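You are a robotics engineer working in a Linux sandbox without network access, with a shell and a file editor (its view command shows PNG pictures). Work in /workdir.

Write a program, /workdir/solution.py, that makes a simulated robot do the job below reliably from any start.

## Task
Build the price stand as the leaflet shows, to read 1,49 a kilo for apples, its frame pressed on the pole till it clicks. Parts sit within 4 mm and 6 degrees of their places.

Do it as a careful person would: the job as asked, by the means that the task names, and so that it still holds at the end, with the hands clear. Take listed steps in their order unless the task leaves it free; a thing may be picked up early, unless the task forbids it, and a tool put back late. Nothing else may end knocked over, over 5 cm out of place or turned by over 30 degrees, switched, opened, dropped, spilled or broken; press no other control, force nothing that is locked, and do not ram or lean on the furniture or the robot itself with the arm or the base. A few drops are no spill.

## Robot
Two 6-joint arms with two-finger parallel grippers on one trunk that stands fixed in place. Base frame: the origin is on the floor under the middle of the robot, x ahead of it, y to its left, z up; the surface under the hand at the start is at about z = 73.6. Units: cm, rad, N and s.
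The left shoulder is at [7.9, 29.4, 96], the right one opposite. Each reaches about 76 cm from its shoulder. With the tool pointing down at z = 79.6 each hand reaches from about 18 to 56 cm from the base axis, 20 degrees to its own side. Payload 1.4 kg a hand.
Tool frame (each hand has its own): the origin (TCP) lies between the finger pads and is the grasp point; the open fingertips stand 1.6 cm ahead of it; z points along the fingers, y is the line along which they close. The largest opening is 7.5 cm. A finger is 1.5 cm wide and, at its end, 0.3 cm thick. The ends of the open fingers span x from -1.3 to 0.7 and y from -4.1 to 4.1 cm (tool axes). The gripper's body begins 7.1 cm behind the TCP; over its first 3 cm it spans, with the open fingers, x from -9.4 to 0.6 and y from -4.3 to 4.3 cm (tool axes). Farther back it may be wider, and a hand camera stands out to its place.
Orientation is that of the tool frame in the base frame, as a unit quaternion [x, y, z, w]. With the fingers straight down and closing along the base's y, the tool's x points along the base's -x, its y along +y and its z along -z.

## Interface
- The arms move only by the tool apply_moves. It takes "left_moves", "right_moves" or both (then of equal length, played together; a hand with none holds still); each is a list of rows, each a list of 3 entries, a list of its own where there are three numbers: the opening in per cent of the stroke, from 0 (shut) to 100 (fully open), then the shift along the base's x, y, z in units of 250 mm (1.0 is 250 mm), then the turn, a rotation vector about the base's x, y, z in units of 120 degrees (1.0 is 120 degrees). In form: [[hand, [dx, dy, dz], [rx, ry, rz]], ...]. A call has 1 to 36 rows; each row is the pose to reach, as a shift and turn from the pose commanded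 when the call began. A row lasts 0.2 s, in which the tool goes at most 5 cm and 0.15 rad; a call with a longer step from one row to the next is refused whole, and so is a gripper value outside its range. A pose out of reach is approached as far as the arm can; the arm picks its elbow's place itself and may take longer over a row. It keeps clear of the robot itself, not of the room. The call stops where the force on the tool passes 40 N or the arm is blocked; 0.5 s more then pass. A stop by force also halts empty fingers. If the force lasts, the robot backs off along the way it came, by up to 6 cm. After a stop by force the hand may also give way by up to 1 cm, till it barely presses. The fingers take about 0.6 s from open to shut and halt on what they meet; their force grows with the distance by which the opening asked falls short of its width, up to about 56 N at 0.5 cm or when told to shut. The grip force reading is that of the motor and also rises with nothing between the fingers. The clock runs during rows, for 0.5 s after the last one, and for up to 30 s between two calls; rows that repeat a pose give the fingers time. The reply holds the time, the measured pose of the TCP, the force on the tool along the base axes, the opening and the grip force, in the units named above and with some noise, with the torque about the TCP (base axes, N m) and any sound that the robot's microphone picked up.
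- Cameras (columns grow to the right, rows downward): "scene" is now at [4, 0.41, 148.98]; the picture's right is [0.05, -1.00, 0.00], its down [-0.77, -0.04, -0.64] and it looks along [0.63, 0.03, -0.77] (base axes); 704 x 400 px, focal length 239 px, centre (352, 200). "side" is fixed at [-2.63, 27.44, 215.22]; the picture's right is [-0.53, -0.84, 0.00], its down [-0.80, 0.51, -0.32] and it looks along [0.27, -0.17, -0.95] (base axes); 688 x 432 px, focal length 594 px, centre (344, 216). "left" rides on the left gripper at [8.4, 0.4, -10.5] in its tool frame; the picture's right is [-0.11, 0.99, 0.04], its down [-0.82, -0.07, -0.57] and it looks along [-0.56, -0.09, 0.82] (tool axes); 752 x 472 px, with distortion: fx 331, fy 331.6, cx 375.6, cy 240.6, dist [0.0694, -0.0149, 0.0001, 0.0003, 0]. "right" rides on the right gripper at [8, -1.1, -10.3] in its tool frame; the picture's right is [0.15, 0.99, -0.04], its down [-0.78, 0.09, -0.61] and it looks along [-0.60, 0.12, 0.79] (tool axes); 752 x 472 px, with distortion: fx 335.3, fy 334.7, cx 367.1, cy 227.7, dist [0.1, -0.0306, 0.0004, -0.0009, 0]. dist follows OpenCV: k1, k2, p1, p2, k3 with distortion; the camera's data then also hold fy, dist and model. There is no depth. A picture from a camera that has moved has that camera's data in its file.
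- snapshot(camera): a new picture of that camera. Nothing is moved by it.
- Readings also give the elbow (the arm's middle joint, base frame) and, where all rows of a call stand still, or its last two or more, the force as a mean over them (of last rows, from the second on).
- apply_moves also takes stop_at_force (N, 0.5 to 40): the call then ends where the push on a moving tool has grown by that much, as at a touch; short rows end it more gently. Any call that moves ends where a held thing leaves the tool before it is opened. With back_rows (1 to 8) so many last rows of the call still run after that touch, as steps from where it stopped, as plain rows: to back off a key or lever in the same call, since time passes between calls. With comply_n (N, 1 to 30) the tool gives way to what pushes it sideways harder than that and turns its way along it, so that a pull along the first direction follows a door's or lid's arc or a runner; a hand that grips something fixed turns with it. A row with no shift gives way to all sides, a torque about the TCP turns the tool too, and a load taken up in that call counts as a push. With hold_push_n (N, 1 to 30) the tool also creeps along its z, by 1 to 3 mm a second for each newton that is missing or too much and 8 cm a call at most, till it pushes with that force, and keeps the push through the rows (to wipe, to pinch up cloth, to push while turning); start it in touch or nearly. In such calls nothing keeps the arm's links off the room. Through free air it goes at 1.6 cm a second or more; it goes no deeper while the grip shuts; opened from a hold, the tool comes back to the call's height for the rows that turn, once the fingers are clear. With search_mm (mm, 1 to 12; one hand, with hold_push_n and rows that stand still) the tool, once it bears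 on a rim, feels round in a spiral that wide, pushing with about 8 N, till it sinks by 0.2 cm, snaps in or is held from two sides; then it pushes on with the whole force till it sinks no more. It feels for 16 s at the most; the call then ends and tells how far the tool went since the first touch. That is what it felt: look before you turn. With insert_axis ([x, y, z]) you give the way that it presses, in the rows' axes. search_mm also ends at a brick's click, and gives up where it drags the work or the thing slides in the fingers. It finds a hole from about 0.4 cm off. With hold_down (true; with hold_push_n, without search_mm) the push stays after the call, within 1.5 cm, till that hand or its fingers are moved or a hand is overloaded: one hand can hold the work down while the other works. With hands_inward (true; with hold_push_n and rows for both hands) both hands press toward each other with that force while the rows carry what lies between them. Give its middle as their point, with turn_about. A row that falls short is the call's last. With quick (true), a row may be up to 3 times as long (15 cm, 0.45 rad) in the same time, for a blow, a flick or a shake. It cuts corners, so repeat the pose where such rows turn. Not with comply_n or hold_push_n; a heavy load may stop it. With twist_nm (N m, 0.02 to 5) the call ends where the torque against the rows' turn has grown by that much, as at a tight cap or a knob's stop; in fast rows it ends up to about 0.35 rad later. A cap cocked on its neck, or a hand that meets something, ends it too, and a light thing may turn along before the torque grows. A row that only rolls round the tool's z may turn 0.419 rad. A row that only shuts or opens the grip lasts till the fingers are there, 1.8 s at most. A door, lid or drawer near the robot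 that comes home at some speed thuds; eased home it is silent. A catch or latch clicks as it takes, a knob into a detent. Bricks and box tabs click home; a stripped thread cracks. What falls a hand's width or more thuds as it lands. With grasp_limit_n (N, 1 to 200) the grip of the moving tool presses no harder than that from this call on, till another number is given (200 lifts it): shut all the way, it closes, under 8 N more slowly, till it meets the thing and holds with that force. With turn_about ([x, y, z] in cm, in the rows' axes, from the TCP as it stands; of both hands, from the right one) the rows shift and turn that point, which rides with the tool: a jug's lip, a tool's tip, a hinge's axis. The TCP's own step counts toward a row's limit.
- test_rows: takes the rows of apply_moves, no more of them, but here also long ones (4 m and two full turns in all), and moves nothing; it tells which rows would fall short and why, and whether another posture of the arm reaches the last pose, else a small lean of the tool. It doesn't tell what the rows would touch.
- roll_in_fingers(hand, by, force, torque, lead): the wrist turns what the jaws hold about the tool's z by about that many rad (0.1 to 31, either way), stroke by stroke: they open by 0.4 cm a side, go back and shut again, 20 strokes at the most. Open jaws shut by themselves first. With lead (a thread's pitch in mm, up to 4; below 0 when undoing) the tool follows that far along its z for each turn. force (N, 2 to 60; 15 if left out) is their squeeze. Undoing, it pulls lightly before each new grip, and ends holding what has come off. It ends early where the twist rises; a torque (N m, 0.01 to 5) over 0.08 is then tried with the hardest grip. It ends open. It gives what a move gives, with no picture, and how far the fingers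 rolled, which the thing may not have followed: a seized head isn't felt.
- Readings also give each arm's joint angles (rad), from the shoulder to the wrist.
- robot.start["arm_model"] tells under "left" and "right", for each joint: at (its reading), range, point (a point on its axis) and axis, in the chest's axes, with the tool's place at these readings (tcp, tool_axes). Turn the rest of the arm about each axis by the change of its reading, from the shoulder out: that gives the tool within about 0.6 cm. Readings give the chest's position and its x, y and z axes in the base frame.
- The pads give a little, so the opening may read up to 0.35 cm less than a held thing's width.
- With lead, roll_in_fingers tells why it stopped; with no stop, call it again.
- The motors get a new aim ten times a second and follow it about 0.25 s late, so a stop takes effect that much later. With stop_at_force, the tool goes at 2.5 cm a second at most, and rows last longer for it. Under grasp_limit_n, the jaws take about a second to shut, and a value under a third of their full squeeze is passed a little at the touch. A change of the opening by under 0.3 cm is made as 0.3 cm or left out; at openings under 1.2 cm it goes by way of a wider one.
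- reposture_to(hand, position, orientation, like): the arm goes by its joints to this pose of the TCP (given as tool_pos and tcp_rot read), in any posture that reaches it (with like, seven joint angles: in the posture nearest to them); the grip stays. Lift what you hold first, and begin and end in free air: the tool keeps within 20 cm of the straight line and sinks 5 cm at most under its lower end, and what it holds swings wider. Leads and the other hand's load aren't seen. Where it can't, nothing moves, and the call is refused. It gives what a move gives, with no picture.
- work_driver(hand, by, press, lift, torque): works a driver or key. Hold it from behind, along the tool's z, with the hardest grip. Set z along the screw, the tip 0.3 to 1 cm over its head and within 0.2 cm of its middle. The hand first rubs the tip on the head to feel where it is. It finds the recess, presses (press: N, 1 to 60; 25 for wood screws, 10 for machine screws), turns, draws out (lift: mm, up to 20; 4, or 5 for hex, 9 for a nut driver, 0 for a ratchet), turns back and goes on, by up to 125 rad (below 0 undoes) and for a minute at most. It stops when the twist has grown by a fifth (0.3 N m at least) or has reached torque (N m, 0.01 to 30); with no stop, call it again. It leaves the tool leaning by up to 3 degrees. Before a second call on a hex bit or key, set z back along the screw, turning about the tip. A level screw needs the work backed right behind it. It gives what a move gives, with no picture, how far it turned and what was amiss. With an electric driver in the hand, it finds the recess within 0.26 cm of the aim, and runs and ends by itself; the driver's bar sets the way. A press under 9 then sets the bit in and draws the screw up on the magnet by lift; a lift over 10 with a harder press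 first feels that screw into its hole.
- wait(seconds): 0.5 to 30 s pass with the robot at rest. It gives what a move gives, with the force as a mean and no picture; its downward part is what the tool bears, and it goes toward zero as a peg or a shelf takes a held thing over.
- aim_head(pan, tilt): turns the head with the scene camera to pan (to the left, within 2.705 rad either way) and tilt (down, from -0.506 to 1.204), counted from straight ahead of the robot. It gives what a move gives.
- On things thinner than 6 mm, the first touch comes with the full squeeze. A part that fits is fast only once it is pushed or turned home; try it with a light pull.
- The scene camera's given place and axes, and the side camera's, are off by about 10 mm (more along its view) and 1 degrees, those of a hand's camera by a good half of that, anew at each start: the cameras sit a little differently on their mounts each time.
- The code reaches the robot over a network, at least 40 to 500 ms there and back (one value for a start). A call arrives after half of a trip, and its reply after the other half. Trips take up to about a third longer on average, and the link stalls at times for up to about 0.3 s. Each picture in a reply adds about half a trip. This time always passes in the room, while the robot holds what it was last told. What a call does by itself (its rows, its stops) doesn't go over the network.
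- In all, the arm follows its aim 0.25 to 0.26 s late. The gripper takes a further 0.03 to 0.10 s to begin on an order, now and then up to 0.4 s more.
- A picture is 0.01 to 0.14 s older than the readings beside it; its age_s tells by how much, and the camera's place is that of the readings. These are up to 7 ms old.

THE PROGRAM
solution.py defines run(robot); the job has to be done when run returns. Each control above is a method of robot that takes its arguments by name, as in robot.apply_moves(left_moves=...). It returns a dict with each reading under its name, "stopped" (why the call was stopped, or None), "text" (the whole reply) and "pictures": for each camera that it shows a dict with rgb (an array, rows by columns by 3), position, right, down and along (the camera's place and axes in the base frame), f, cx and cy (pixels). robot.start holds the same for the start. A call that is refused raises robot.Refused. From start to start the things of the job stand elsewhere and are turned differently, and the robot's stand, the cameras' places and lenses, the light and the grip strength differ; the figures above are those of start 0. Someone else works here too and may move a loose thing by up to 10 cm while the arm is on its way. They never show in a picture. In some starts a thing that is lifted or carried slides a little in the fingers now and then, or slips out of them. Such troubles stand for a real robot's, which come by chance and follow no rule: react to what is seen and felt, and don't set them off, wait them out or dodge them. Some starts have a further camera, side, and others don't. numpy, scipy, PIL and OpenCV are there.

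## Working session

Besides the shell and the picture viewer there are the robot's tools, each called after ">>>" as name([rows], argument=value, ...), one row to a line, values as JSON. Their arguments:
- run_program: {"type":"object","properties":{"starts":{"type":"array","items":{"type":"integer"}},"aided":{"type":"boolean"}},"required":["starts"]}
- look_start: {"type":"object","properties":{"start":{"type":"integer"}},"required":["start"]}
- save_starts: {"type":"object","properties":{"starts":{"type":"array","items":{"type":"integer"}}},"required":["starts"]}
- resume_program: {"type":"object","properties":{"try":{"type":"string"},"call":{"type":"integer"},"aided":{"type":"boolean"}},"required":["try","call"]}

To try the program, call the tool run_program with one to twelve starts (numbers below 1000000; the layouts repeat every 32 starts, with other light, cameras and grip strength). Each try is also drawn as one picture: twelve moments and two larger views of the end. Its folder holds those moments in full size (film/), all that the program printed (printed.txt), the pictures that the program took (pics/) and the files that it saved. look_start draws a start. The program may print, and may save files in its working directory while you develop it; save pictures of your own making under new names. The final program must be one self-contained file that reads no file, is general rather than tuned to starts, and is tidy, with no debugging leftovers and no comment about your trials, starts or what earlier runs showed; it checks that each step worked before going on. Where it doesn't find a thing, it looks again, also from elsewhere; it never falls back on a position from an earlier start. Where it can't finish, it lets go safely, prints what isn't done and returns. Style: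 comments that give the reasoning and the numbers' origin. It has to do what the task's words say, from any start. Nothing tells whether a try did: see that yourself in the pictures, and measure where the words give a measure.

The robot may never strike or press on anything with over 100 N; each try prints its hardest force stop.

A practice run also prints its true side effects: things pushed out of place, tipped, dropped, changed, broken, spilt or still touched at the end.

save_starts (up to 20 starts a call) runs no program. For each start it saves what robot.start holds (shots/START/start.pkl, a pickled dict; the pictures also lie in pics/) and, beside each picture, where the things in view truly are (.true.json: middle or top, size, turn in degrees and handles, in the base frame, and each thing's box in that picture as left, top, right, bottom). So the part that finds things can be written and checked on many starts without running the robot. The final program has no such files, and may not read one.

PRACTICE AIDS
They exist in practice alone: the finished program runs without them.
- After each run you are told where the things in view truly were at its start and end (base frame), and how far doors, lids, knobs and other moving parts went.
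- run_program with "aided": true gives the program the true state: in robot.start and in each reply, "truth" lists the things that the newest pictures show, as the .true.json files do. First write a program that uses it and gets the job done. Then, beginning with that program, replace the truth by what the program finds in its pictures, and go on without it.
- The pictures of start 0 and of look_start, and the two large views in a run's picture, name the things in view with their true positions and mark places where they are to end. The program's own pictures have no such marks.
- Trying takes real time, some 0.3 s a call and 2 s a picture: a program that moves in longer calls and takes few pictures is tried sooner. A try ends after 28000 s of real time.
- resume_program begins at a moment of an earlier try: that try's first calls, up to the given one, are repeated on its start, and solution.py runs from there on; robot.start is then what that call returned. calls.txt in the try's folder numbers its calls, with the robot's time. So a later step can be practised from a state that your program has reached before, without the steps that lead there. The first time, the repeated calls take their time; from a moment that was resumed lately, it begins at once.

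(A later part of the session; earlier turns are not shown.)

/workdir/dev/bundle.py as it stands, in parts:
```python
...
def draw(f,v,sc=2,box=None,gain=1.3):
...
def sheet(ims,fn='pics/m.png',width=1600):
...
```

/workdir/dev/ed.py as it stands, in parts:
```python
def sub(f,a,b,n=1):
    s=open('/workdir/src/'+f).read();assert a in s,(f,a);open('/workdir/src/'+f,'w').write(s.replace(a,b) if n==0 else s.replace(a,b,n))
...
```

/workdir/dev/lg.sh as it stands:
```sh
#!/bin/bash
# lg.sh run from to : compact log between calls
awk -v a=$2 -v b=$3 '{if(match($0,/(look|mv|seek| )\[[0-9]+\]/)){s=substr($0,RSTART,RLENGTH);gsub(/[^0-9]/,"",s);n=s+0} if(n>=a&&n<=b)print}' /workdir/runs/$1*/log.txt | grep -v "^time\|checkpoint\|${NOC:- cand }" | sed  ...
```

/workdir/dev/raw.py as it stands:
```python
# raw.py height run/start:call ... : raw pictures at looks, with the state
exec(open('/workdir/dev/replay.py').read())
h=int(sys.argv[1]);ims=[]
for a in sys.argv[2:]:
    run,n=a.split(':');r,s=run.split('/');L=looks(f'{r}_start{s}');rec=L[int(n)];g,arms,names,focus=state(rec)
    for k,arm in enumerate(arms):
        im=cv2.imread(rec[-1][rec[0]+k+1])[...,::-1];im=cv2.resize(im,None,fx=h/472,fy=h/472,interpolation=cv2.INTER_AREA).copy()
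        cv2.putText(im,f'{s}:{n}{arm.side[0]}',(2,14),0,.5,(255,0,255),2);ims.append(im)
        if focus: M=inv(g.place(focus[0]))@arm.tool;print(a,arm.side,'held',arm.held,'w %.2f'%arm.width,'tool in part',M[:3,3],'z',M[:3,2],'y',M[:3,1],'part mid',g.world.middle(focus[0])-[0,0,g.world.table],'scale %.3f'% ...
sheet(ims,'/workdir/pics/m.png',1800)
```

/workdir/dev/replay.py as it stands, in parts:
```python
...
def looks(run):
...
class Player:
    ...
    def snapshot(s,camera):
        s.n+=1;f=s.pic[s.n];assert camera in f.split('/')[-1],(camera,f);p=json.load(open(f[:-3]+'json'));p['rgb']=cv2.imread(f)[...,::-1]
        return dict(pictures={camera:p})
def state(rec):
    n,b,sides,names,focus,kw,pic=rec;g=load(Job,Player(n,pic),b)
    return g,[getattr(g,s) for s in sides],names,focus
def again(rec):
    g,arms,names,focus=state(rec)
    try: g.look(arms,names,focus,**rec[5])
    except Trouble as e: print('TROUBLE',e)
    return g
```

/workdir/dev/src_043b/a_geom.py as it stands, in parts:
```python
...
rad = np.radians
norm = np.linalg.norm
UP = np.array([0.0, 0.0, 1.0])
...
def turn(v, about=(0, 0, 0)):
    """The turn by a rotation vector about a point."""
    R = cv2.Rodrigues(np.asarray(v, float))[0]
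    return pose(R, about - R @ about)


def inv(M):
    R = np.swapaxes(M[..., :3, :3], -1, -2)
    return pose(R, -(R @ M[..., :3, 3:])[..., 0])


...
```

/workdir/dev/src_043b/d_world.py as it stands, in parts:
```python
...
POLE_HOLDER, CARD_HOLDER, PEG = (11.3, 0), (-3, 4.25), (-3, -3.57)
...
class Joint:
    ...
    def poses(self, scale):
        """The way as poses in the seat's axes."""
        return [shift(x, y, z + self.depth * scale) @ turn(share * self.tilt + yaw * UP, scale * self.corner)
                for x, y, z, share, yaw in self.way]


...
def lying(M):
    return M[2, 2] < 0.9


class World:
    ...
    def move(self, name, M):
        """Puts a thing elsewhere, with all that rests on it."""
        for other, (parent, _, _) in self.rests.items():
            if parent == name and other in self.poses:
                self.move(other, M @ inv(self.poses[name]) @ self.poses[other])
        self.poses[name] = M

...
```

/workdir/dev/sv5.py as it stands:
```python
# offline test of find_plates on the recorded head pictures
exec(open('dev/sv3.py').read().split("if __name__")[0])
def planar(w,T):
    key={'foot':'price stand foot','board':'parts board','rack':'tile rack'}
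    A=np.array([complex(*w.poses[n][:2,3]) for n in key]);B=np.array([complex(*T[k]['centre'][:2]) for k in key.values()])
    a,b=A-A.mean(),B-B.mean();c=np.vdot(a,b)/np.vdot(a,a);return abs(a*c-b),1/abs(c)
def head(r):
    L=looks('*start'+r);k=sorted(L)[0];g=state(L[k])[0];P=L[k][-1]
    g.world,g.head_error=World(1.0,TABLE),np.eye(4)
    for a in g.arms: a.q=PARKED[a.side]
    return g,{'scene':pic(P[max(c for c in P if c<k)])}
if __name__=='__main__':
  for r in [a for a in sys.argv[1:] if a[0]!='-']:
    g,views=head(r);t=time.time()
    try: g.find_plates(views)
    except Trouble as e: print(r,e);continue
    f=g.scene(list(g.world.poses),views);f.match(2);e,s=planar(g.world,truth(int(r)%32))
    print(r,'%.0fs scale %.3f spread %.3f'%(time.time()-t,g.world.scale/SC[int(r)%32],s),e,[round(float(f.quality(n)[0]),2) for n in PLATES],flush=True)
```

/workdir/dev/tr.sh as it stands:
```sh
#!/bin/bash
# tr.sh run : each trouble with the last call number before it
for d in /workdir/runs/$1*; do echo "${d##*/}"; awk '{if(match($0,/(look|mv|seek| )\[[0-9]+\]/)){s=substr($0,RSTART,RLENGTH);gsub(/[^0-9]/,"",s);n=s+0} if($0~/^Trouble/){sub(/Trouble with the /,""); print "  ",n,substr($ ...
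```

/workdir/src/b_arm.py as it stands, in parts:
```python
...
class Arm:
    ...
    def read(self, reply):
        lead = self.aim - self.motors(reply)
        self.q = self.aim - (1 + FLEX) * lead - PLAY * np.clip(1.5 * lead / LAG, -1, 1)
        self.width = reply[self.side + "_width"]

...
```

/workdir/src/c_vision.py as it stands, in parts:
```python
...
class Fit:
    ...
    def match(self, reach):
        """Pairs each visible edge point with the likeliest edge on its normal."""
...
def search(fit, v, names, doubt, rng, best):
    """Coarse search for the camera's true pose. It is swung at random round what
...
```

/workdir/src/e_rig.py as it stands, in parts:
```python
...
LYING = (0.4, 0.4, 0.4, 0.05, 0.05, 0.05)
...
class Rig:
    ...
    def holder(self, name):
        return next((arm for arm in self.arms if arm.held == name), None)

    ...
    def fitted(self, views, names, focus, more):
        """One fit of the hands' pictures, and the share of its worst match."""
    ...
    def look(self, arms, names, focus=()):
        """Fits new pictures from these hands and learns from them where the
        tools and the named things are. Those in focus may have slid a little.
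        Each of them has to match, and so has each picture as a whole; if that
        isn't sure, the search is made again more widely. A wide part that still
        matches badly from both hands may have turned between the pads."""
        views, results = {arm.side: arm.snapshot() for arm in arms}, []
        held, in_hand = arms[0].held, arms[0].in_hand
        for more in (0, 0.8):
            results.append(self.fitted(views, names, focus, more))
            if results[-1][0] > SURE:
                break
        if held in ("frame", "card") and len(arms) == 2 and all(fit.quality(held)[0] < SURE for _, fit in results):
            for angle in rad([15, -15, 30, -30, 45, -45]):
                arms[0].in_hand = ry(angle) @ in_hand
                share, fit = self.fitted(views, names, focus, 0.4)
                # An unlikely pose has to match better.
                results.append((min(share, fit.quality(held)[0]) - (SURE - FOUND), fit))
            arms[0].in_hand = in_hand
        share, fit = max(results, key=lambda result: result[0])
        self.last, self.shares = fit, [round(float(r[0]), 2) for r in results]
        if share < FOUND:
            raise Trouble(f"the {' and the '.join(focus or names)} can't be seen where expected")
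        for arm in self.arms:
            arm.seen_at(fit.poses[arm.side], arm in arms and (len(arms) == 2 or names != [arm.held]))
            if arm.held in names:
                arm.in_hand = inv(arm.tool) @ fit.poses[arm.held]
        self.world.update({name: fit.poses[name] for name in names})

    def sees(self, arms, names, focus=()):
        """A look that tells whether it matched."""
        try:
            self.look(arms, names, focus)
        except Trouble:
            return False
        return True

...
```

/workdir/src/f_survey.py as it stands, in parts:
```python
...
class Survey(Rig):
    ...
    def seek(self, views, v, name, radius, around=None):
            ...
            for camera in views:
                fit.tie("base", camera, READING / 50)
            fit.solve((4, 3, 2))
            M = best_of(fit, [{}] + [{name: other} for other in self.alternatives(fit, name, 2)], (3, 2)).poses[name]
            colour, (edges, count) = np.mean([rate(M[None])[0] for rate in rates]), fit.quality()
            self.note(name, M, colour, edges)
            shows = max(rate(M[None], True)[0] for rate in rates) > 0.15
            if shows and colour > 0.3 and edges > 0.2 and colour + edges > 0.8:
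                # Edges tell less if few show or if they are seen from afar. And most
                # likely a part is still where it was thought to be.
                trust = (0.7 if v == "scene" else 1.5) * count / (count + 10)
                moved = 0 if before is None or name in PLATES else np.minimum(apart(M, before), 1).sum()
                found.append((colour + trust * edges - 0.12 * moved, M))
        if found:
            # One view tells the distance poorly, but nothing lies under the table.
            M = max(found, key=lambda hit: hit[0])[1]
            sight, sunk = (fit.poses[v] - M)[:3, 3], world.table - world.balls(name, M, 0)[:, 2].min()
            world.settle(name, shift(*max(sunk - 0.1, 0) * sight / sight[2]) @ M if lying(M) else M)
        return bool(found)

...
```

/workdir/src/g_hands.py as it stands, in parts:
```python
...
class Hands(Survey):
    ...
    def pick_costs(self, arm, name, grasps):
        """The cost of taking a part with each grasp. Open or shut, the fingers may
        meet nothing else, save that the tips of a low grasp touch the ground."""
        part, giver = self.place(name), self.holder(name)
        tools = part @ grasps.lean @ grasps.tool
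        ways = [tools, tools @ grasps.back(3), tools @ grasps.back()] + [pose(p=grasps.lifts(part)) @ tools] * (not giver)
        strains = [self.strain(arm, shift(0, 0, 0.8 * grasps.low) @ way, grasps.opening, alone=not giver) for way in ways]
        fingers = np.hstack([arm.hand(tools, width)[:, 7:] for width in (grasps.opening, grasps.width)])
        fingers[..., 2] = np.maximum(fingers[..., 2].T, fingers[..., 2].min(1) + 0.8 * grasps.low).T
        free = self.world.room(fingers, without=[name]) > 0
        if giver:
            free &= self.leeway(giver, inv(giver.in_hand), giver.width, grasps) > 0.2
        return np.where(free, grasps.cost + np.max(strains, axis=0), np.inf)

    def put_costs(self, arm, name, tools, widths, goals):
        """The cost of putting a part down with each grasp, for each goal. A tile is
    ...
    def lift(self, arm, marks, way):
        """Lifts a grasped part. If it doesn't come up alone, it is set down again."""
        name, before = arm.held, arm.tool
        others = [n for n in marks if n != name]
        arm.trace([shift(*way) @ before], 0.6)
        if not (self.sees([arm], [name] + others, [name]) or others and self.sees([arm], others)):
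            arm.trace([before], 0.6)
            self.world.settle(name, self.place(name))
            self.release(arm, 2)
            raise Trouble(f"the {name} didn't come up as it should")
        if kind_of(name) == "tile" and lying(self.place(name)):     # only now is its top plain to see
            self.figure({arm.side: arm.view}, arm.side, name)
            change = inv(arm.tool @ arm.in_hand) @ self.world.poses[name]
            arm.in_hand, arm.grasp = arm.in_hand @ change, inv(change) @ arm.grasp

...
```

```bash
cd /workdir && dev/lg.sh 046_start426 300 311 260; echo; dev/lg.sh 046_start416 194 203 260; echo; dev/lg.sh 044_start394 264 272 260; echo; dev/lg.sh 049_start479 38 48 260
```

```text
 mv[300] l trace 3.5 miss [-0.0 0.1 -0.1] F [-5.2, 3.9, 0.1]
 look[301] l S[0.6] rack:0.6 seven:0.6 kilo:0.7 six:0.4 dl[0.0 0. 0.0 0.0 0.0 -0.0] d_tile kilo[0.0 -0.0 0. -0.0 0.0 -0.0]
 mv[302] l settle 0.3 miss [0.2 -0.3 0.5] F [-3.5, 1.9, 0.6] w3.04
 mv[303] l settle 0.7 miss [-0.1 0.1 -0.3] F [0.2, -0.4, 0.4] w3.04
 mv[304] l settle 0.4 miss [-0.2 0.1 -0.2] F [-4.0, 2.8, 0.5] w3.04
 mv[305] l settle 0.4 miss [-0.0 0.0 0.1] F [-4.2, 3.3, -0.5] w3.04
 mv[306] l grip 0.0 miss [0.0 -0.0 0.0] F [-2.1, 1.7, -0.7] w0.32
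 mv[307] l trace 4.0 miss [-0.4 0.2 -1.1] F [-0.1, -0.3, -2.1]
 look[308] l S[0.6] kilo:0.7 rack:0.6 seven:0.5 six:0.5 dl[-0.0 0.0 -0.0 0.0 0.1 -0.0] d_tile kilo[-0.0 -0. 0.1 -0.0 0.5 0.0]
 mv[309] l travel 20.5 miss [0.2 -0.1 -0.1] F [1.7, -2.4, 1.9]
 mv[310] r travel 44.1 miss [0.0 0.0 0.0] F [2.5, -0.6, -0.2]

 look[194] l S[0.7] rack:0.7 nine:0.8 seven:0.9 kilo:0.7 six:0.3 dl[0.4 0. 0.2 -0.5 0.5 -0.2] d_tile nine[0.1 -0.1 0. -3.2 -0.0 0.7]
 mv[195] l trace 2.6 miss [-0.1 -0. -0.] F [-3.5, 3.2, 0.1]
 look[196] l S[0.7] rack:0.7 nine:0.8 seven:0.8 kilo:0.8 six:0.5 dl[0.0 -0.0 0.0 0.0 0.0 -0.0] d_tile nine[0.1 -0.0 0. -0.5 -0.2 0.4]
 mv[197] l trace 3.5 miss [-0.0 -0.0 0.0] F [-4.4, 4.5, 0.4]
 look[198] l S[0.7] rack:0.7 nine:0.7 seven:0.7 kilo:0.9 six:0.7 dl[-0.0 0.0 -0.0 -0.0 0.0 -0.0] d_tile nine[0.0 -0.0 -0. -0.2 0.2 0.0]
 mv[199] l grip 0.0 miss [0.0 -0.1 0.1] F [-2.4, 1.9, 0.0] w0.30
 mv[200] l trace 4.0 miss [-0.1 0.0 -1.0] F [-0.7, 1.0, -1.2]
 look[201] l S[0.7] nine:0.9 rack:0.7 seven:0.3 kilo:0.8 six:0.5 dl[0.0 -0.0 0.0 0.0 0.1 0.0] d_tile nine[0.1 0. 0.0 0.2 -0.3 -0.0]
 mv[202] l travel 29.7 miss [-0.1 -0.0 0.0] F [1.7, -1.7, 1.3]
 mv[203] r travel 56.3 miss [0.1 -0.0 0.0] F [-4.3, -1.2, -0.1]

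 mv[264] l trace 3.6 miss [0.0 -0.0 -0.0] F [-1.8, 0.2, 1.2]
 look[265] l S[0.7] board:0.6 card:0.7 dl[0.0 -0.0 0.0 -0.1 -0.0 0.1] d_card[0.0 -0.0 0. -0.4 -0.2 -0.0]
 mv[266] l settle 0.2 miss [-0.2 0.0 0.2] F [1.6, 0.0, -1.7]
 mv[267] l settle 0.3 miss [0.0 -0.2 -0.0] F [0.0, 0.1, 2.0]
 mv[268] l settle 0.2 miss [0.0 -0.0 -0.0] F [1.4, -0.2, -0.2]
 mv[269] l grip 0.0 miss [0.1 0.0 0.0] F [1.5, -0.4, -0.1]
 mv[270] l trace 5.5 miss [0.2 -0.0 1.5] F [0.0, 0.3, -2.7]
 look[271] l S[0.6] card:0.6 board:0.9 dl[-0.1 0.0 -0.0 -0.1 -0.3 0.1] d_card[-0.6 -0.1 0.2 -0.3 0.9 -0.3]

 look[38] l S[0.6] board:0.7 card:0.9 pole:0.6 dl[0.0 -0. 0.0 0. 0.0 0.0] d_pole[-0.0 0.0 0. 0.1 -0.0 -0.2]
 mv[39] l trace 3.4 miss [-0.2 -0.1 -0.3] F [-4.7, 1.7, 0.1]
 look[40] l S[0.6] board:0.7 card:0.8 pole:0.6 dl[-0. -0.0 0.0 0.1 0.0 -0.0] d_pole[-0.0 -0.0 -0. 0.1 -0.1 -0.7]
 mv[41] l settle 0.3 miss [-0.1 0.1 -0.2] F [4.4, -1.2, -1.1] w4.09
 mv[42] l settle 0.3 miss [0.0 0.0 -0.1] F [3.8, -1.2, -0.6] w4.09
 mv[43] l grip 0.0 miss [0. -0.0 0.0] F [0.4, -1.1, -0.1] w1.37
 mv[45] l trace 3.5 miss [-1.3 0.1 -2.0] F [-0.7, -0.8, -5.3]
 look[46] l S[0.51, 0.5] pole:0.5 board:0.4 card:0.8 dl[0.1 -0.0 0.4 0.4 0.7 -0.1] d_pole[0.0 0.1 -0.4 -0.4 -0.2 -0.1]
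Trouble with the pole: the left arm didn't get where it was sent
===== pole
```

```bash
cd /workdir && cat dev/rs.py dev/sv6.py | head -70; dev/tr.sh 049 | grep -A12 462 | head -30; grep -n "frame" runs/049_start462/log.txt | head -30 | cut -c1-220
```

```text
# replay of the searches after a drop: head picture, then the next hand picture
exec(open('/workdir/dev/replay.py').read());Survey.seek=_seek;Survey.note=lambda *a:None
ims=[]
for a in sys.argv[1:]:
    run,n=a.split(':');r,s=run.split('/');run=f'0{r}_start{s}';n=int(n);L=looks(run)
    name=next(m[1] for l in open(f'/workdir/runs/{run}/log.txt') if (m:=re.match(rf' seek\[{n}\] (tile [a-z]+|pole) scene',l)))
    before=state(L[max(k for k in L if k<n)])[0];M=before.world.level(before.place(name))
    rec=L[min(k for k in L if k>n)];g=again(rec);arm=getattr(g,rec[2][0]);w=g.world
    w.settle(name,M);views={'scene':View(Player(n-1,rec[-1]).snapshot('scene')['pictures']['scene'])};out=[]
    for views,v,radius in ((views,'scene',25),({arm.side:arm.view},arm.side,16)):
        ok=g.seek(views,v,name,radius);f=g.scene([name],views);f.match(2);out+=[ok,w.middle(name),round(f.quality()[0],2)]
        c=views[v].project(apply(inv(f.poses[v]),w.middle(name)));h=30 if v=='scene' else 110;k=110/h
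        im=cv2.warpAffine(views[v].rgb,np.array([[k,0,110-k*c[0]],[0,k,110-k*c[1]]]),(220,220),flags=cv2.INTER_CUBIC)
        for p in f.visible(v,name)[2]: cv2.circle(im,tuple(np.round((p-c)*k+110).astype(int).tolist()),1,(0,255,0) if ok else (255,0,0),-1)
        cv2.putText(im,a,(2,14),0,.5,(255,0,255),1);ims.append(im)
    print(a,*out)
sheet(ims,'/workdir/pics/m.png',1800)
# offline replay of the whole survey
exec(open('dev/sv5.py').read().split("if __name__=='__main__':\n  for r in [a")[0])
def whole(r):
    g,views=head(r);L=looks('*start'+r);k=sorted(L)[:2];eyes={}
    for a in g.arms: a.error,a.checked=np.eye(4),None
    g.find_plates(views)
    for name in ("leaflet", "frame"): g.seek(views, "scene", name, *ANYWHERE)
    for c in k:
        h,arms,names,_=state(L[c]);arm=getattr(g,arms[0].side);arm.q=arms[0].q;g.robot=g.left.robot=g.right.robot=h.robot
        g.look([arm],names,names);views[arm.side]=arm.view;eyes[names[0]]=arm
    return g,views,eyes
if __name__=='__main__':
  for r in [a for a in sys.argv[1:] if a[0]!='-']:
    g,views,eyes=whole(r);labs=[]
    Survey.figure=lambda s,*a:(labs.append(_figure(s,*a)),labs[-1])[1]
    try: g.find_parts(views,eyes);end='ok'
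    except (Stop,Trouble) as e: end=str(e)
    T=truth(int(r)%32);w=g.world;out=[]
    key={'foot':'price stand foot','pole':'square pole','card':'apple card','frame':'price frame'}
    a,b=[[complex(*p[:2]) for p in P] for P in ([w.poses[n][:,3] for n in('board','rack')],[T[n]['centre'] for n in('parts board','tile rack')])]
    rot=(b[1]-b[0])/(a[1]-a[0])
    for n in w.poses:
        if n in key or 'tile' in n:
            m=w.middle(n);z=(complex(*m[:2])-a[0])*rot+b[0];m=vec(z.real,z.imag,m[2]-w.table+T['parts board']['foot_top_z'][0])
            e=min((m-t['centre'] for k,t in T.items() if (k==key[n] if n in key else k.endswith('tile'))),key=norm)
            if norm(e)>.5: out.append(f'{n}{e.round(1)}')
    print(r,'scale %.3f'%(w.scale/SC[int(r)%32]),end,*labs,*out,flush=True)
    pickle.dump((dumps(g),views),open(f'/tmp/sv{r}.pkl','wb'))
049_start462
   94 frame: the frame can't be seen where expected
   104 frame: the frame can't be seen where expected
   114 frame: the frame can't be seen where expected
   124 frame: the frame can't be seen where expected
   135 frame: the frame can't be seen where expected
   145 frame: the frame can't be seen where expected
   152 frame: the right arm didn't get where it was sent
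049_start466
049_start469
   168 frame: the frame doesn't go in
049_start470
049_start471
60:    cand frame [26.74 31.06 75.24] yaw 103 up 0.08 col 0.64 edge 0.67
61:    cand frame [36.38 33.41 75.32] yaw -76 up -0.01 col 0.74 edge 0.55
62:    cand frame [36.6  33.79 74.87] yaw -76 up -0.04 col 0.74 edge 0.54
63:    cand frame [27.38 31.37 75.39] yaw -74 up 0.07 col 0.77 edge 0.28
64:    cand frame [36.31 33.1  75.49] yaw 105 up -0.04 col 0.70 edge 0.25
65:    cand frame [36.48 33.67 75.05] yaw 103 up -0.10 col 0.66 edge 0.25
66: seek[6] frame scene True 3.9s table
79:    cand frame [28.2  30.35 74.96] yaw 103 up 0.11 col 0.62 edge 0.71
80:    cand frame [37.62 32.52 75.52] yaw -77 up -0.01 col 0.73 edge 0.49
81:    cand frame [37.8  32.69 75.24] yaw -76 up -0.03 col 0.75 edge 0.47
82:    cand frame [28.88 30.42 75.16] yaw -77 up 0.14 col 0.66 edge 0.28
83:    cand frame [37.92 32.71 74.97] yaw 103 up 0.01 col 0.75 edge 0.23
84:    cand frame [35.75 33.44 74.86] yaw 109 up -0.03 col 0.54 edge 0.20
85:    cand frame [37.92 32.75 75.08] yaw -76 up -0.03 col 0.75 edge 0.48
86: seek[10] frame scene True 5.7s table
212:===== frame
213:== checkpoint before_frame at call 65
217: look[68] r doubt[1.0] 1.8s S[0.58, 0.54] frame:0.58 dr[ 0.87 -0.51  0.19  2.48  3.34  1.19] d_frame[-0.21  0.33  0.23 -1.63  0.89 -0.74]
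220: look[72] l doubt[1.0] 1.7s S[0.56, 0.66] frame:0.67 dl[ 0.64  0.21 -1.57 -0.87  1.71 -0.21] d_frame[-0.3  -0.7  -0.03  3.93 -1.95  3.4 ]
223: look[76] r doubt[0.38] 1.6s S[0.54, 0.54] frame:0.54 dr[ 0.15  0.1   0.27 -0.72  0.56  0.19] d_frame[ 0.37  0.87 -0.32  1.42 -0.27  0.73]
226: look[80] l doubt[1.0] 1.2s S[0.63] frame:0.64 dl[ 0.32  0.1   0.18 -0.42  0.31 -0.11] d_frame[ 0.14  0.08  0.05 -0.72  0.18  0.09]
228: look[82] l doubt[0.31] 2.0s S[0.61, 0.62] frame:0.62 dl[-0.   -0.01 -0.01 -0.02  0.01 -0.02] d_frame[-0.01 -0.03 -0.04 -0.38 -0.09 -0.02]
230: look[84] l doubt[0.35] 1.3s S[0.55, 0.55] frame:0.55 dl[-0.01 -0.    0.01 -0.03 -0.04  0.02] d_frame[-0.02  0.04  0.   -0.59  0.15 -0.25]
234: look[89] l doubt[0.38] 1.3s S[0.49, 0.49] frame:0.49 dl[ 0. -0.  0.  0. -0. -0.] d_frame[-0.06 -0.04  0.06 -0.09  0.4   0.03]
236: look[91] l doubt[1.0] 1.5s S[0.64] frame:0.65 dl[-0.  0.  0.  0. -0.  0.] d_frame[-0.1  -0.05  0.01 -0.11 -0.01  0.82]
238: look[94] r+l doubt[1.0, 1.0] 3.3s S[0.35, 0.28] frame:0.35/0.57 dr[0. 0. 0. 0. 0. 0.] dl[0. 0. 0. 0. 0. 0.] d_frame[0. 0. 0. 0. 0. 0.]
239:Trouble with the frame: the frame can't be seen where expected
240:===== frame
241:== checkpoint before_frame at call 94
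270: look[101] l doubt[1.0] 1.2s S[0.53, 0.53] frame:0.53 dl[-0.  0. -0. -0.  0.  0.] d_frame[-0.01  0.12 -0.01  0.08 -0.11 -0.69]
```

```bash
cd /workdir && cat > dev/flip.py <<'EOF'
exec(open('/workdir/dev/replay.py').read())
for run in sys.argv[1:]:
  for d in sorted(glob.glob(f'/workdir/runs/{run}_start*')):
    r=d.split('/')[-1];L=looks(r);out=[]
    for k,rec in L.items():
        if list(rec[4])!=['frame']: continue
        g,arms,names,focus=state(rec)
        if g.holder('frame') or not lying(g.world.poses['frame']) or arms[0].doubt<0.6: continue
        g=again(rec);arm=getattr(g,rec[2][0]);M=g.world.poses['frame'];s=[]
        for F in (np.eye(4),turn([0,np.pi,0],4.7*g.world.scale*UP)):
            g.world.move('frame',M@F);s.append(round(g.fitted({arm.side:arm.view},names,focus,0.4)[0],2))
        out.append((k,*s))
    print(r,*out,flush=True)
EOF
(python3 dev/flip.py 049 > /tmp/f1.txt 2>&1 & python3 dev/flip.py 046 > /tmp/f2.txt 2>&1; wait); cat /tmp/f1.txt /tmp/f2.txt
```

```text
049_start459 (75, 0.77, 0.3)
049_start461 (73, 0.78, 0.69)
049_start462 (68, 0.56, 0.51) (72, 0.67, 0.56) (80, 0.63, 0.76)
049_start466 (68, 0.69, 0.45)
049_start469 (72, 0.65, 0.35)
049_start470 (69, 0.85, 0.62)
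TROUBLE the frame can't be seen where expected
049_start471 (51, 0.14, 0.18) (59, 0.73, 0.39) (61, 0.76, 0.47)
049_start472 (68, 0.76, 0.3)
049_start474 (48, 0.74, 0.4) (68, 0.75, 0.41) (87, 0.74, 0.38)
049_start476 (67, 0.71, 0.48)
049_start477 (75, 0.8, 0.57)
TROUBLE the frame can't be seen where expected
049_start479 (78, 0.02, 0.05) (86, 0.73, 0.39)
046_start416 (81, 0.75, 0.45)
046_start417 (87, 0.78, 0.66) (89, 0.76, 0.45) (91, 0.78, 0.67)
046_start418 (63, 0.75, 0.46)
046_start419 (62, 0.76, 0.46)
046_start420 (68, 0.67, 0.42) (70, 0.73, 0.35)
046_start421 (44, 0.73, 0.67)
046_start424 (68, 0.73, 0.6)
046_start425 (80, 0.74, 0.4)
046_start426 (145, 0.73, 0.45)
046_start431 (65, 0.72, 0.48)
046_start433 (79, 0.67, 0.46)
046_start436 (65, 0.76, 0.48) (85, 0.78, 0.43)
```

```bash
cd /workdir && cat > dev/flip2.py <<'EOF'
exec(open('/workdir/dev/replay.py').read())
L=looks('049_start462');ims=[]
for k in (68,72,76,80):
    s=[]
    for F in (0,1):
        g,arms,names,focus=state(L[k]);M=state(L[68])[0].world.poses['frame']
        g.world.move('frame',M@turn([0,F*np.pi,0],4.7*g.world.scale*UP))
        views={a.side:a.snapshot() for a in arms}
        res=[g.fitted(views,names,focus,m) for m in (0,0.8)];s.append([round(r[0],2) for r in res])
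        f=max(res,key=lambda r:r[0])[1]
        if k<73: ims.append(draw(f,arms[0].side,1,True))
    print(k,s)
sheet(ims,'/workdir/pics/m.png',1500)
EOF
python3 dev/flip2.py
```

```text
68 [[0.58, 0.54], [0.76, 0.76]]
72 [[0.57, 0.65], [0.79, 0.79]]
76 [[0.43, 0.49], [0.82, 0.82]]
80 [[0.56, 0.57], [0.75, 0.75]]
```

View /workdir/pics/m.png

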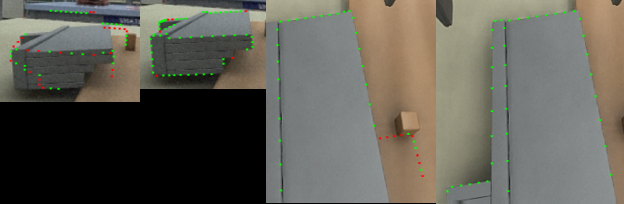

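```bash
cd /workdir && cat > /tmp/e.py <<'EOF'
exec(open('/workdir/dev/ed.py').read())
sub('e_rig.py','''        isn't sure, the search is made again more widely. A wide part that still
        matches badly from both hands may have turned between the pads."""
''','''        isn't sure, the search is made again more widely. A wide part that still
        matches badly from both hands may have turned between the pads. And from
        afar, the lying frame looked much the same with its socket on the other side."""
''')
sub('e_rig.py','''        share, fit = max(results, key=lambda result: result[0])
        self.last''','''        if "frame" in focus and self.world.rests["frame"][1] is LYING and arms[0].doubt > 0.6:
            before = self.world.poses["frame"]
            self.world.move("frame", before @ turn([0, np.pi, 0], 4.7 * self.world.scale * UP))
            share, fit = self.fitted(views, names, focus, 0.4)
            results.append((share - 0.05, fit))
            self.world.move("frame", before)
        share, fit = max(results, key=lambda result: result[0])
        self.last''')
sub('f_survey.py','''                # Edges tell less if few show or if they are seen from afar. And most
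                # likely a part is still where it was thought to be.
                trust = (0.7 if v == "scene" else 1.5) * count / (count + 10)
''','''                # Edges tell less if few show or if they are seen from afar, but the frame
                # has many. And most likely a part is still where it was thought to be.
                trust = (2 if kind == "frame" else 0.7 if v == "scene" else 1.5) * count / (count + 10)
''')
sub('g_hands.py','''        return np.where(free, grasps.cost + np.max(strains, axis=0), np.inf)

''','''        return np.where(free, grasps.cost + np.max(strains, axis=0) + 60 * self.askew(name, part @ grasps.lean), np.inf)

    def askew(self, name, poses):
        """How far these poses of a part are beyond the play of its holder, where it
        would wedge and take the plate up with it: a tilt of 6.5 degrees in a slot,
        a turn of 9 in the pole's square one."""
        world = self.world
        local = inv(world.poses["board"]) @ poses
        if name == "pole" and norm(local[0, :3, 3] / world.scale - [*POLE_HOLDER, 1]) < 1:
            return np.maximum(np.arcsin(abs(local[:, :2, 0]).min(1)) - rad(9), 0)
        tilts = np.arccos(np.clip([world.poses[name][2, 2], *poses[:, 2, 2]], -1, 1))
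        return np.maximum(tilts[1:] - max(tilts[0], rad(6.5)), 0)

''')
sub('g_hands.py','''        """Lifts a grasped part. If it doesn't come up alone, it is set down again."""
''','''        """Lifts a grasped part. If it doesn't come up alone, it is set down again.
        The weight of a plate would hold the soft arm back by 2 cm."""
''')
sub('g_hands.py','''        if not (self.sees([arm], [name] + others, [name]) or others and self.sees([arm], others)):
''','''        risen = (arm.tool - before)[2, 3] > way[2] - 1.5
        if not (risen and (self.sees([arm], [name] + others, [name]) or others and self.sees([arm], others))):
''')
EOF
python3 /tmp/e.py && cat > dev/flip.py <<'EOF'
exec(open('/workdir/dev/replay.py').read())
for run in sys.argv[1:]:
  for d in sorted(glob.glob(f'/workdir/runs/{run}_start*')):
    r=d.split('/')[-1];L=looks(r);out=[]
    for k,rec in L.items():
        if list(rec[4])!=['frame']: continue
        g,arms,names,focus=state(rec)
        if g.holder('frame') or not lying(g.world.poses['frame']) or arms[0].doubt<0.6: continue
        g=again(rec);out.append((k,g.shares))
    print(r,*out,flush=True)
EOF
(python3 dev/flip.py 049 043 > /tmp/f1.txt 2>&1 & python3 dev/flip.py 046 044 > /tmp/f2.txt 2>&1; wait); cat /tmp/f1.txt /tmp/f2.txt | cut -c5- | paste - - | column -t -s$'\t' | cut -c1-200
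```

```text
bash: column: command not found
```

```bash
cd /workdir && cat /tmp/f1.txt /tmp/f2.txt | sed 's/^0.._start//' | paste - - - | cut -c1-260
```

```text
459 (75, [0.77, 0.25])	461 (73, [0.78, 0.64])	462 (68, [0.58, 0.54, 0.46]) (72, [0.56, 0.66, 0.74]) (80, [0.63, 0.71])
466 (68, [0.7, 0.42])	469 (72, [0.65, 0.37])	470 (69, [0.85, 0.57])
TROUBLE the frame can't be seen where expected	471 (51, [0.18, 0.12, 0.13]) (59, [0.73, 0.34]) (61, [0.76, 0.42])	472 (68, [0.76, 0.25])
474 (48, [0.74, 0.35]) (68, [0.75, 0.37]) (87, [0.74, 0.35])	476 (67, [0.7, 0.43])	477 (75, [0.8, 0.53])
TROUBLE the frame can't be seen where expected	479 (78, [0.04, 0.04, -0.03]) (86, [0.74, 0.34])	320 (62, [0.73, 0.4])
326	330 (85, [0.72, 0.45]) (87, [0.72, 0.42]) (89, [0.71, 0.31])	331 (67, [0.78, 0.17])
332 (63, [0.73, 0.44])	335 (65, [0.68, 0.43])	336
339 (166, [0.75, 0.46])	341 (71, [0.79, 0.41])	344 (65, [0.73, 0.23])
347 (59, [0.73, 0.39])	350 (62, [0.72, 0.37])	416 (81, [0.75, 0.4])
417 (87, [0.78, 0.62]) (89, [0.75, 0.4]) (91, [0.78, 0.61])	418 (63, [0.75, 0.41])	419 (62, [0.76, 0.42])
420 (68, [0.67, 0.38]) (70, [0.73, 0.37])	421 (44, [0.73, 0.63])	424 (68, [0.73, 0.55])
425 (80, [0.74, 0.37])	426 (145, [0.72, 0.4])	431 (65, [0.72, 0.43])
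433 (79, [0.67, 0.41])	436 (65, [0.76, 0.43]) (85, [0.78, 0.39])	390 (62, [0.69, 0.55])
391 (92, [0.8, 0.39])	394 (64, [0.74, 0.34])	396 (78, [0.78, 0.37])
399 (67, [0.75, 0.47])	400 (62, [0.85, 0.46]) (65, [0.81, 0.57]) (68, [0.87, 0.39])	401 (64, [0.77, 0.42])
403 (65, [0.78, 0.46])	TROUBLE the frame can't be seen where expected	404 (64, [0.67, 0.39]) (80, [0.18, 0.14, 0.13]) (87, [0.7, 0.35])
409 (63, [0.65, 0.36])	411 (62, [0.7, 0.4])	414
```

```bash
cd /workdir && cat > dev/flip2.py <<'EOF'
exec(open('/workdir/dev/replay.py').read())
L=looks('049_start462');ims=[]
for k in (68,72):
    g,arms,names,focus=state(L[k]);M=state(L[68])[0].world.poses['frame']
    g.world.move('frame',M@turn([0,np.pi,0],4.7*g.world.scale*UP))
    views={a.side:a.snapshot() for a in arms}
    for m in (0,0.4,0.8): print(k,m,[round(g.fitted(views,names,focus,m)[0],2) for _ in range(8)])
EOF
python3 dev/flip2.py & cat > dev/sv7.py <<'EOF'
# frame candidates in the head's picture, over recorded runs
exec(open('dev/sv6.py').read().split("if __name__=='__main__':\n  for r in [a")[0].replace('open(\'dev/sv5.py\').read().split("','open(\'dev/sv5.py\').read().split("')) if 0 else None
import glob,re,numpy as np
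for f in sorted(glob.glob('runs/04[0-9]_start*/log.txt')):
    c=[];out=[]
    for l in open(f):
        m=re.match(r'\s+cand frame \[(.*)\] yaw (\S+) up (\S+) col (\S+) edge (\S+)',l)
        if m: c.append((np.array(m[1].split(),float),*map(float,m.groups()[1:])))
        if re.match(r' seek\[\d+\] frame scene',l) and c:
            if int(re.search(r'\d+',l)[0])<14:
                a,b=[max(c,key=lambda x:x[3]+t*x[4]) for t in (.6,1.75)]
                if np.linalg.norm(a[0]-b[0])>2 or abs(a[1]-b[1])>20: out.append((a,b))
            c=[]
    if out: print(f,out)
EOF
python3 dev/sv7.py; wait
```

```text
runs/049_start462/log.txt [((array([36.38, 33.41, 75.32]), -76.0, -0.01, 0.74, 0.55), (array([26.74, 31.06, 75.24]), 103.0, 0.08, 0.64, 0.67))]
68 0 [0.76, 0.76, 0.52, 0.76, 0.52, 0.76, 0.76, 0.76]
68 0.4 [0.76, 0.76, 0.76, 0.76, 0.76, 0.76, 0.76, 0.76]
68 0.8 [0.76, 0.76, 0.76, 0.58, 0.76, 0.76, 0.76, 0.76]
72 0 [0.79, 0.79, 0.79, 0.79, 0.79, 0.79, 0.79, 0.79]
72 0.4 [0.79, 0.79, 0.79, 0.79, 0.79, 0.79, 0.79, 0.79]
72 0.8 [0.79, 0.79, 0.79, 0.79, 0.79, 0.79, 0.79, 0.79]
```

```bash
cd /workdir && grep -n "def usable" -A8 src/c_vision.py; grep -n "def sample" -A6 src/c_vision.py; grep -n "def hides" -A3 src/c_vision.py; grep -n "figure\|Trouble\|Check\|=====\| seek" runs/049_start471/log.txt | tail -45 | cut -c1-120
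```

```text
142:    def usable(self, pixels):
143-        x = np.clip(np.round(pixels[..., 0]), 0, self.width - 1).astype(int)
144-        y = np.clip(np.round(pixels[..., 1]), 0, self.height - 1).astype(int)
145-        return self.free[y, x] > 0
146-
147-    def sample(self, image, pixels):
148-        pixels = pixels.astype(np.float32)
149-        return cv2.remap(image, pixels[..., 0], pixels[..., 1], cv2.INTER_LINEAR)
150-
147:    def sample(self, image, pixels):
148-        pixels = pixels.astype(np.float32)
149-        return cv2.remap(image, pixels[..., 0], pixels[..., 1], cv2.INTER_LINEAR)
150-
151-    def profile(self, pixels, normals, reach):
152-        """Edge strength along each normal, in half pixels out to the reach."""
153-        steps = np.arange(-2 * reach - 1, 2 * reach + 2) / 2
38:    def hides(self, eye, points, margin=0.0):
39-        """Which of the points lie behind the boxes, seen from the eye."""
40-        ray = points - eye
41-        ray = np.where(np.abs(ray) < 1e-9, 1e-9, ray)[:, None]
--
78:    def hides(self, eye, points, margin=0.0):
79-        return np.zeros(len(points), bool)
80-
81-    def edges(self, eye):
--
91:    def hides(self, eye, points, margin=0.0):
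92-        outside, closing = self.planes @ np.r_[eye, 1] - margin, (eye - points) @ self.planes[:, :3].T
93-        t = outside / np.where(np.abs(closing) < 1e-9, 1e-9, closing)
94-        return np.where(closing > -1e-9, t, 0).max(1).clip(0) < np.where(closing > -1e-9, 1, t).min(1).clip(None, 1)
--
103:    def hides(self, eye, points, margin=0.0):
104-        ray, to = points - eye, self.balls[:, :3] - eye
105-        t = np.clip(ray @ to.T / np.sum(ray ** 2, axis=1)[:, None], 0, 1)
106-        return np.any(norm(t[..., None] * ray[:, None] - to, axis=2) < self.balls[:, 3] + margin, axis=1)
608:Trouble with the card: no hand can reach the card
609:===== card
620: seek[327] foot scene True 1.2s table
628: seek[327] board scene True 0.6s table
636: seek[327] rack scene True 0.9s table
643: seek[327] card scene True 0.3s foot
652: seek[329] card left True 0.4s foot
653: figure card left back
725:===== check
734: figure tile one right one
737: figure tile four right four
740: figure tile nine right nine
743: figure tile kilo right kilo
746: figure card right back
747:Check: the card reads as "back"
748:===== card
759: seek[429] foot scene True 1.3s table
767: seek[429] board scene True 0.6s table
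775: seek[429] rack scene True 0.9s table
779: figure card right back
780:Check: the card reads as "back"
781: seek[431] card scene False 0.0s frame
792: seek[434] card left False 0.3s frame
799: seek[437] card left False 0.3s frame
809: seek[439] card left True 0.4s foot
810: figure card left apples
813:Trouble with the card: the card can't be seen where expected
814:===== card
826: seek[445] foot scene True 1.1s table
834: seek[445] board scene True 0.6s table
842: seek[445] rack scene True 0.9s table
844: seek[445] card scene False 0.1s foot
845:Trouble with the card: the left arm didn't get where it was sent
846:===== card
857: seek[449] foot scene True 1.1s table
865: seek[449] board scene True 0.6s table
873: seek[449] rack scene True 0.9s table
875: seek[449] card scene False 0.1s foot
876:Trouble with the card: the left arm didn't get where it was sent
877:===== card
888: seek[453] foot scene True 1.2s table
896: seek[453] board scene True 0.6s table
904: seek[453] rack scene True 0.9s table
906: seek[453] card scene False 0.1s foot
907:Trouble with the card: the left arm didn't get where it was sent
```

```bash
cd /workdir && sed -n '596,660p;836,846p' runs/049_start471/log.txt | cut -c1-170 | grep -v "cand \(foot\|rack\)"; python3 dev/raw.py 330 049/471:329 049/471:431
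```

```text
 seek[322] card scene True 0.5s foot
   mv[323] l travel 46.3 miss [-0.07 -0.13 -0.07] q [-3  3  0 -2  1 -7] F [1.0, -1.6, 1.1]
 look[324] l doubt[1.0] 1.5s S[0.78] foot:0.92 board:0.73 rack:0.94 dl[ 0.    0.46  0.33 -0.52 -0.32  0.42]
    cand card [37.01 15.34 73.97] yaw -106 up 1.00 col 0.67 edge 0.28
    cand card [38.76 13.34 73.95] yaw -78 up 1.00 col 0.69 edge 0.45
    cand card [38.81 13.32 73.95] yaw -76 up 1.00 col 0.69 edge 0.43
    cand card [39.33 12.7  74.37] yaw -60 up -0.03 col 0.81 edge 0.47
    cand card [49.74 18.85 74.27] yaw -60 up -0.00 col 0.81 edge 0.51
    cand card [49.68 18.69 74.28] yaw -60 up 0.02 col 0.79 edge 0.50
    cand card [36.53 13.04 73.89] yaw -97 up 1.00 col 0.65 edge 0.36
 seek[324] card left True 0.9s table
 figure card left apples
Trouble with the card: no hand can reach the card
===== card
== checkpoint before_card at call 324
time 1040
   mv[325] l travel 46.4 miss [ 0.1  -0.16 -0.23] q [ -8  -7  17 -13  -5  -4] F [-0.1, -2.5, -2.6]
 seek[327] foot scene True 1.2s table
    cand board [39.03 43.3  74.01] yaw 128 up 1.00 col 0.60 edge 0.48
    cand board [39.   43.28 74.  ] yaw -51 up 1.00 col 0.60 edge 0.70
    cand board [39.53 43.7  74.01] yaw 128 up 1.00 col 0.60 edge 0.43
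    cand board [38.98 43.26 74.  ] yaw -51 up 1.00 col 0.60 edge 0.70
    cand board [39.46 43.63 74.01] yaw 128 up 1.00 col 0.60 edge 0.42
    cand board [38.99 43.26 74.  ] yaw -51 up 1.00 col 0.60 edge 0.70
    cand board [38.99 43.25 74.  ] yaw -51 up 1.00 col 0.60 edge 0.70
 seek[327] board scene True 0.6s table
 seek[327] rack scene True 0.9s table
    cand card [33.46  8.78 74.76] yaw 89 up 1.00 col 0.43 edge 0.44
    cand card [35.73 12.55 74.76] yaw 89 up 1.00 col 0.48 edge 0.36
    cand card [37.82  8.96 74.76] yaw 93 up 1.00 col 0.51 edge 0.31
    cand card [33.13 12.25 74.87] yaw -115 up -0.01 col 0.52 edge 0.21
    cand card [43.13  7.61 74.88] yaw 78 up -0.02 col 0.46 edge 0.23
    cand card [31.21  7.2  74.8 ] yaw -79 up -0.01 col 0.41 edge 0.08
 seek[327] card scene True 0.3s foot
   mv[328] l travel 45.7 miss [ 0.05 -0.09 -0.02] q [-1 -1  1 -5  0 -5] F [0.4, 0.6, 0.8]
 look[329] l doubt[1.0] 1.5s S[0.76] foot:0.96 board:0.76 rack:0.70 dl[-0.03  0.32  0.14 -0.47 -0.39  0.05]
    cand card [38.07 13.77 74.  ] yaw 99 up 1.00 col 0.55 edge 0.27
    cand card [38.37  7.64 74.76] yaw 154 up 1.00 col 0.56 edge 0.28
    cand card [38.47 12.41 73.98] yaw 109 up 1.00 col 0.58 edge 0.31
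    cand card [35.06 13.3  74.98] yaw 68 up 0.00 col 0.61 edge 0.12
    cand card [46.17  8.74 74.98] yaw 68 up 0.01 col 0.62 edge 0.12
    cand card [38.19 13.07 73.96] yaw 97 up -0.08 col 0.50 edge 0.38
 seek[329] card left True 0.4s foot
 figure card left back
   mv[330] l travel 10.7 miss [-0.18 -0.12 -0.04] q [-5 -5 10 -7 -1 -9] F [-4.0, 2.5, -0.6]
 look[331] l doubt[1.0] 3.3s S[0.7] foot:0.99 card:0.76 pole:0.00 frame:0.64 nine:0.82 one:0.89 kilo:0.68 four:0.84 dl[-0.03  0.41  0.03  0.54  0.15  0.15] d_card[  0.19 
   mv[332] l travel 16.4 miss [ 0.06 -0.02  0.06] q [-1 -3  1 -3  0  2] F [3.3, -1.0, 0.9]
 look[333] l doubt[1.0] 2.0s S[0.7] foot:0.86 card:0.73 pole:0.00 frame:0.73 nine:0.83 one:0.64 kilo:0.85 four:0.86 dl[-0.15  0.04 -0.06 -0.42  0.    0.13] d_card[0.1  0.
   mv[334] l trace 2.7 miss [-0.04 -0.02 -0.01] q [ 1 -1  1  0  4  2] F [0.3, 0.2, 1.4]
 look[335] l doubt[0.38] 1.8s S[0.72] foot:0.84 card:0.76 pole:0.23 frame:0.67 nine:0.17 one:0.72 kilo:0.00 four:0.41 dl[ 0.    0.02 -0.03 -0.02  0.24 -0.07] d_card[-0.03
   mv[336] l trace 3.6 miss [-0.1   0.05 -0.12] q [ 1  6 -3  6  1 -2] F [0.5, 0.5, 1.3]
 seek[445] rack scene True 0.9s table
    cand card [34.57  5.2  74.72] yaw 109 up 1.00 col 0.36 edge 0.28
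 seek[445] card scene False 0.1s foot
Trouble with the card: the left arm didn't get where it was sent
===== card
049/471:431 right held None w 7.46 tool in part [ -1.07 -14.14  18.42] z [ 0.08  0.64 -0.76] y [-0.99  0.11 -0.01] part mid [36.73  6.36 16.15] scale 0.964 mount [ 0.3  -0.28  0.11 -0.07  0.28 -0.26]
```

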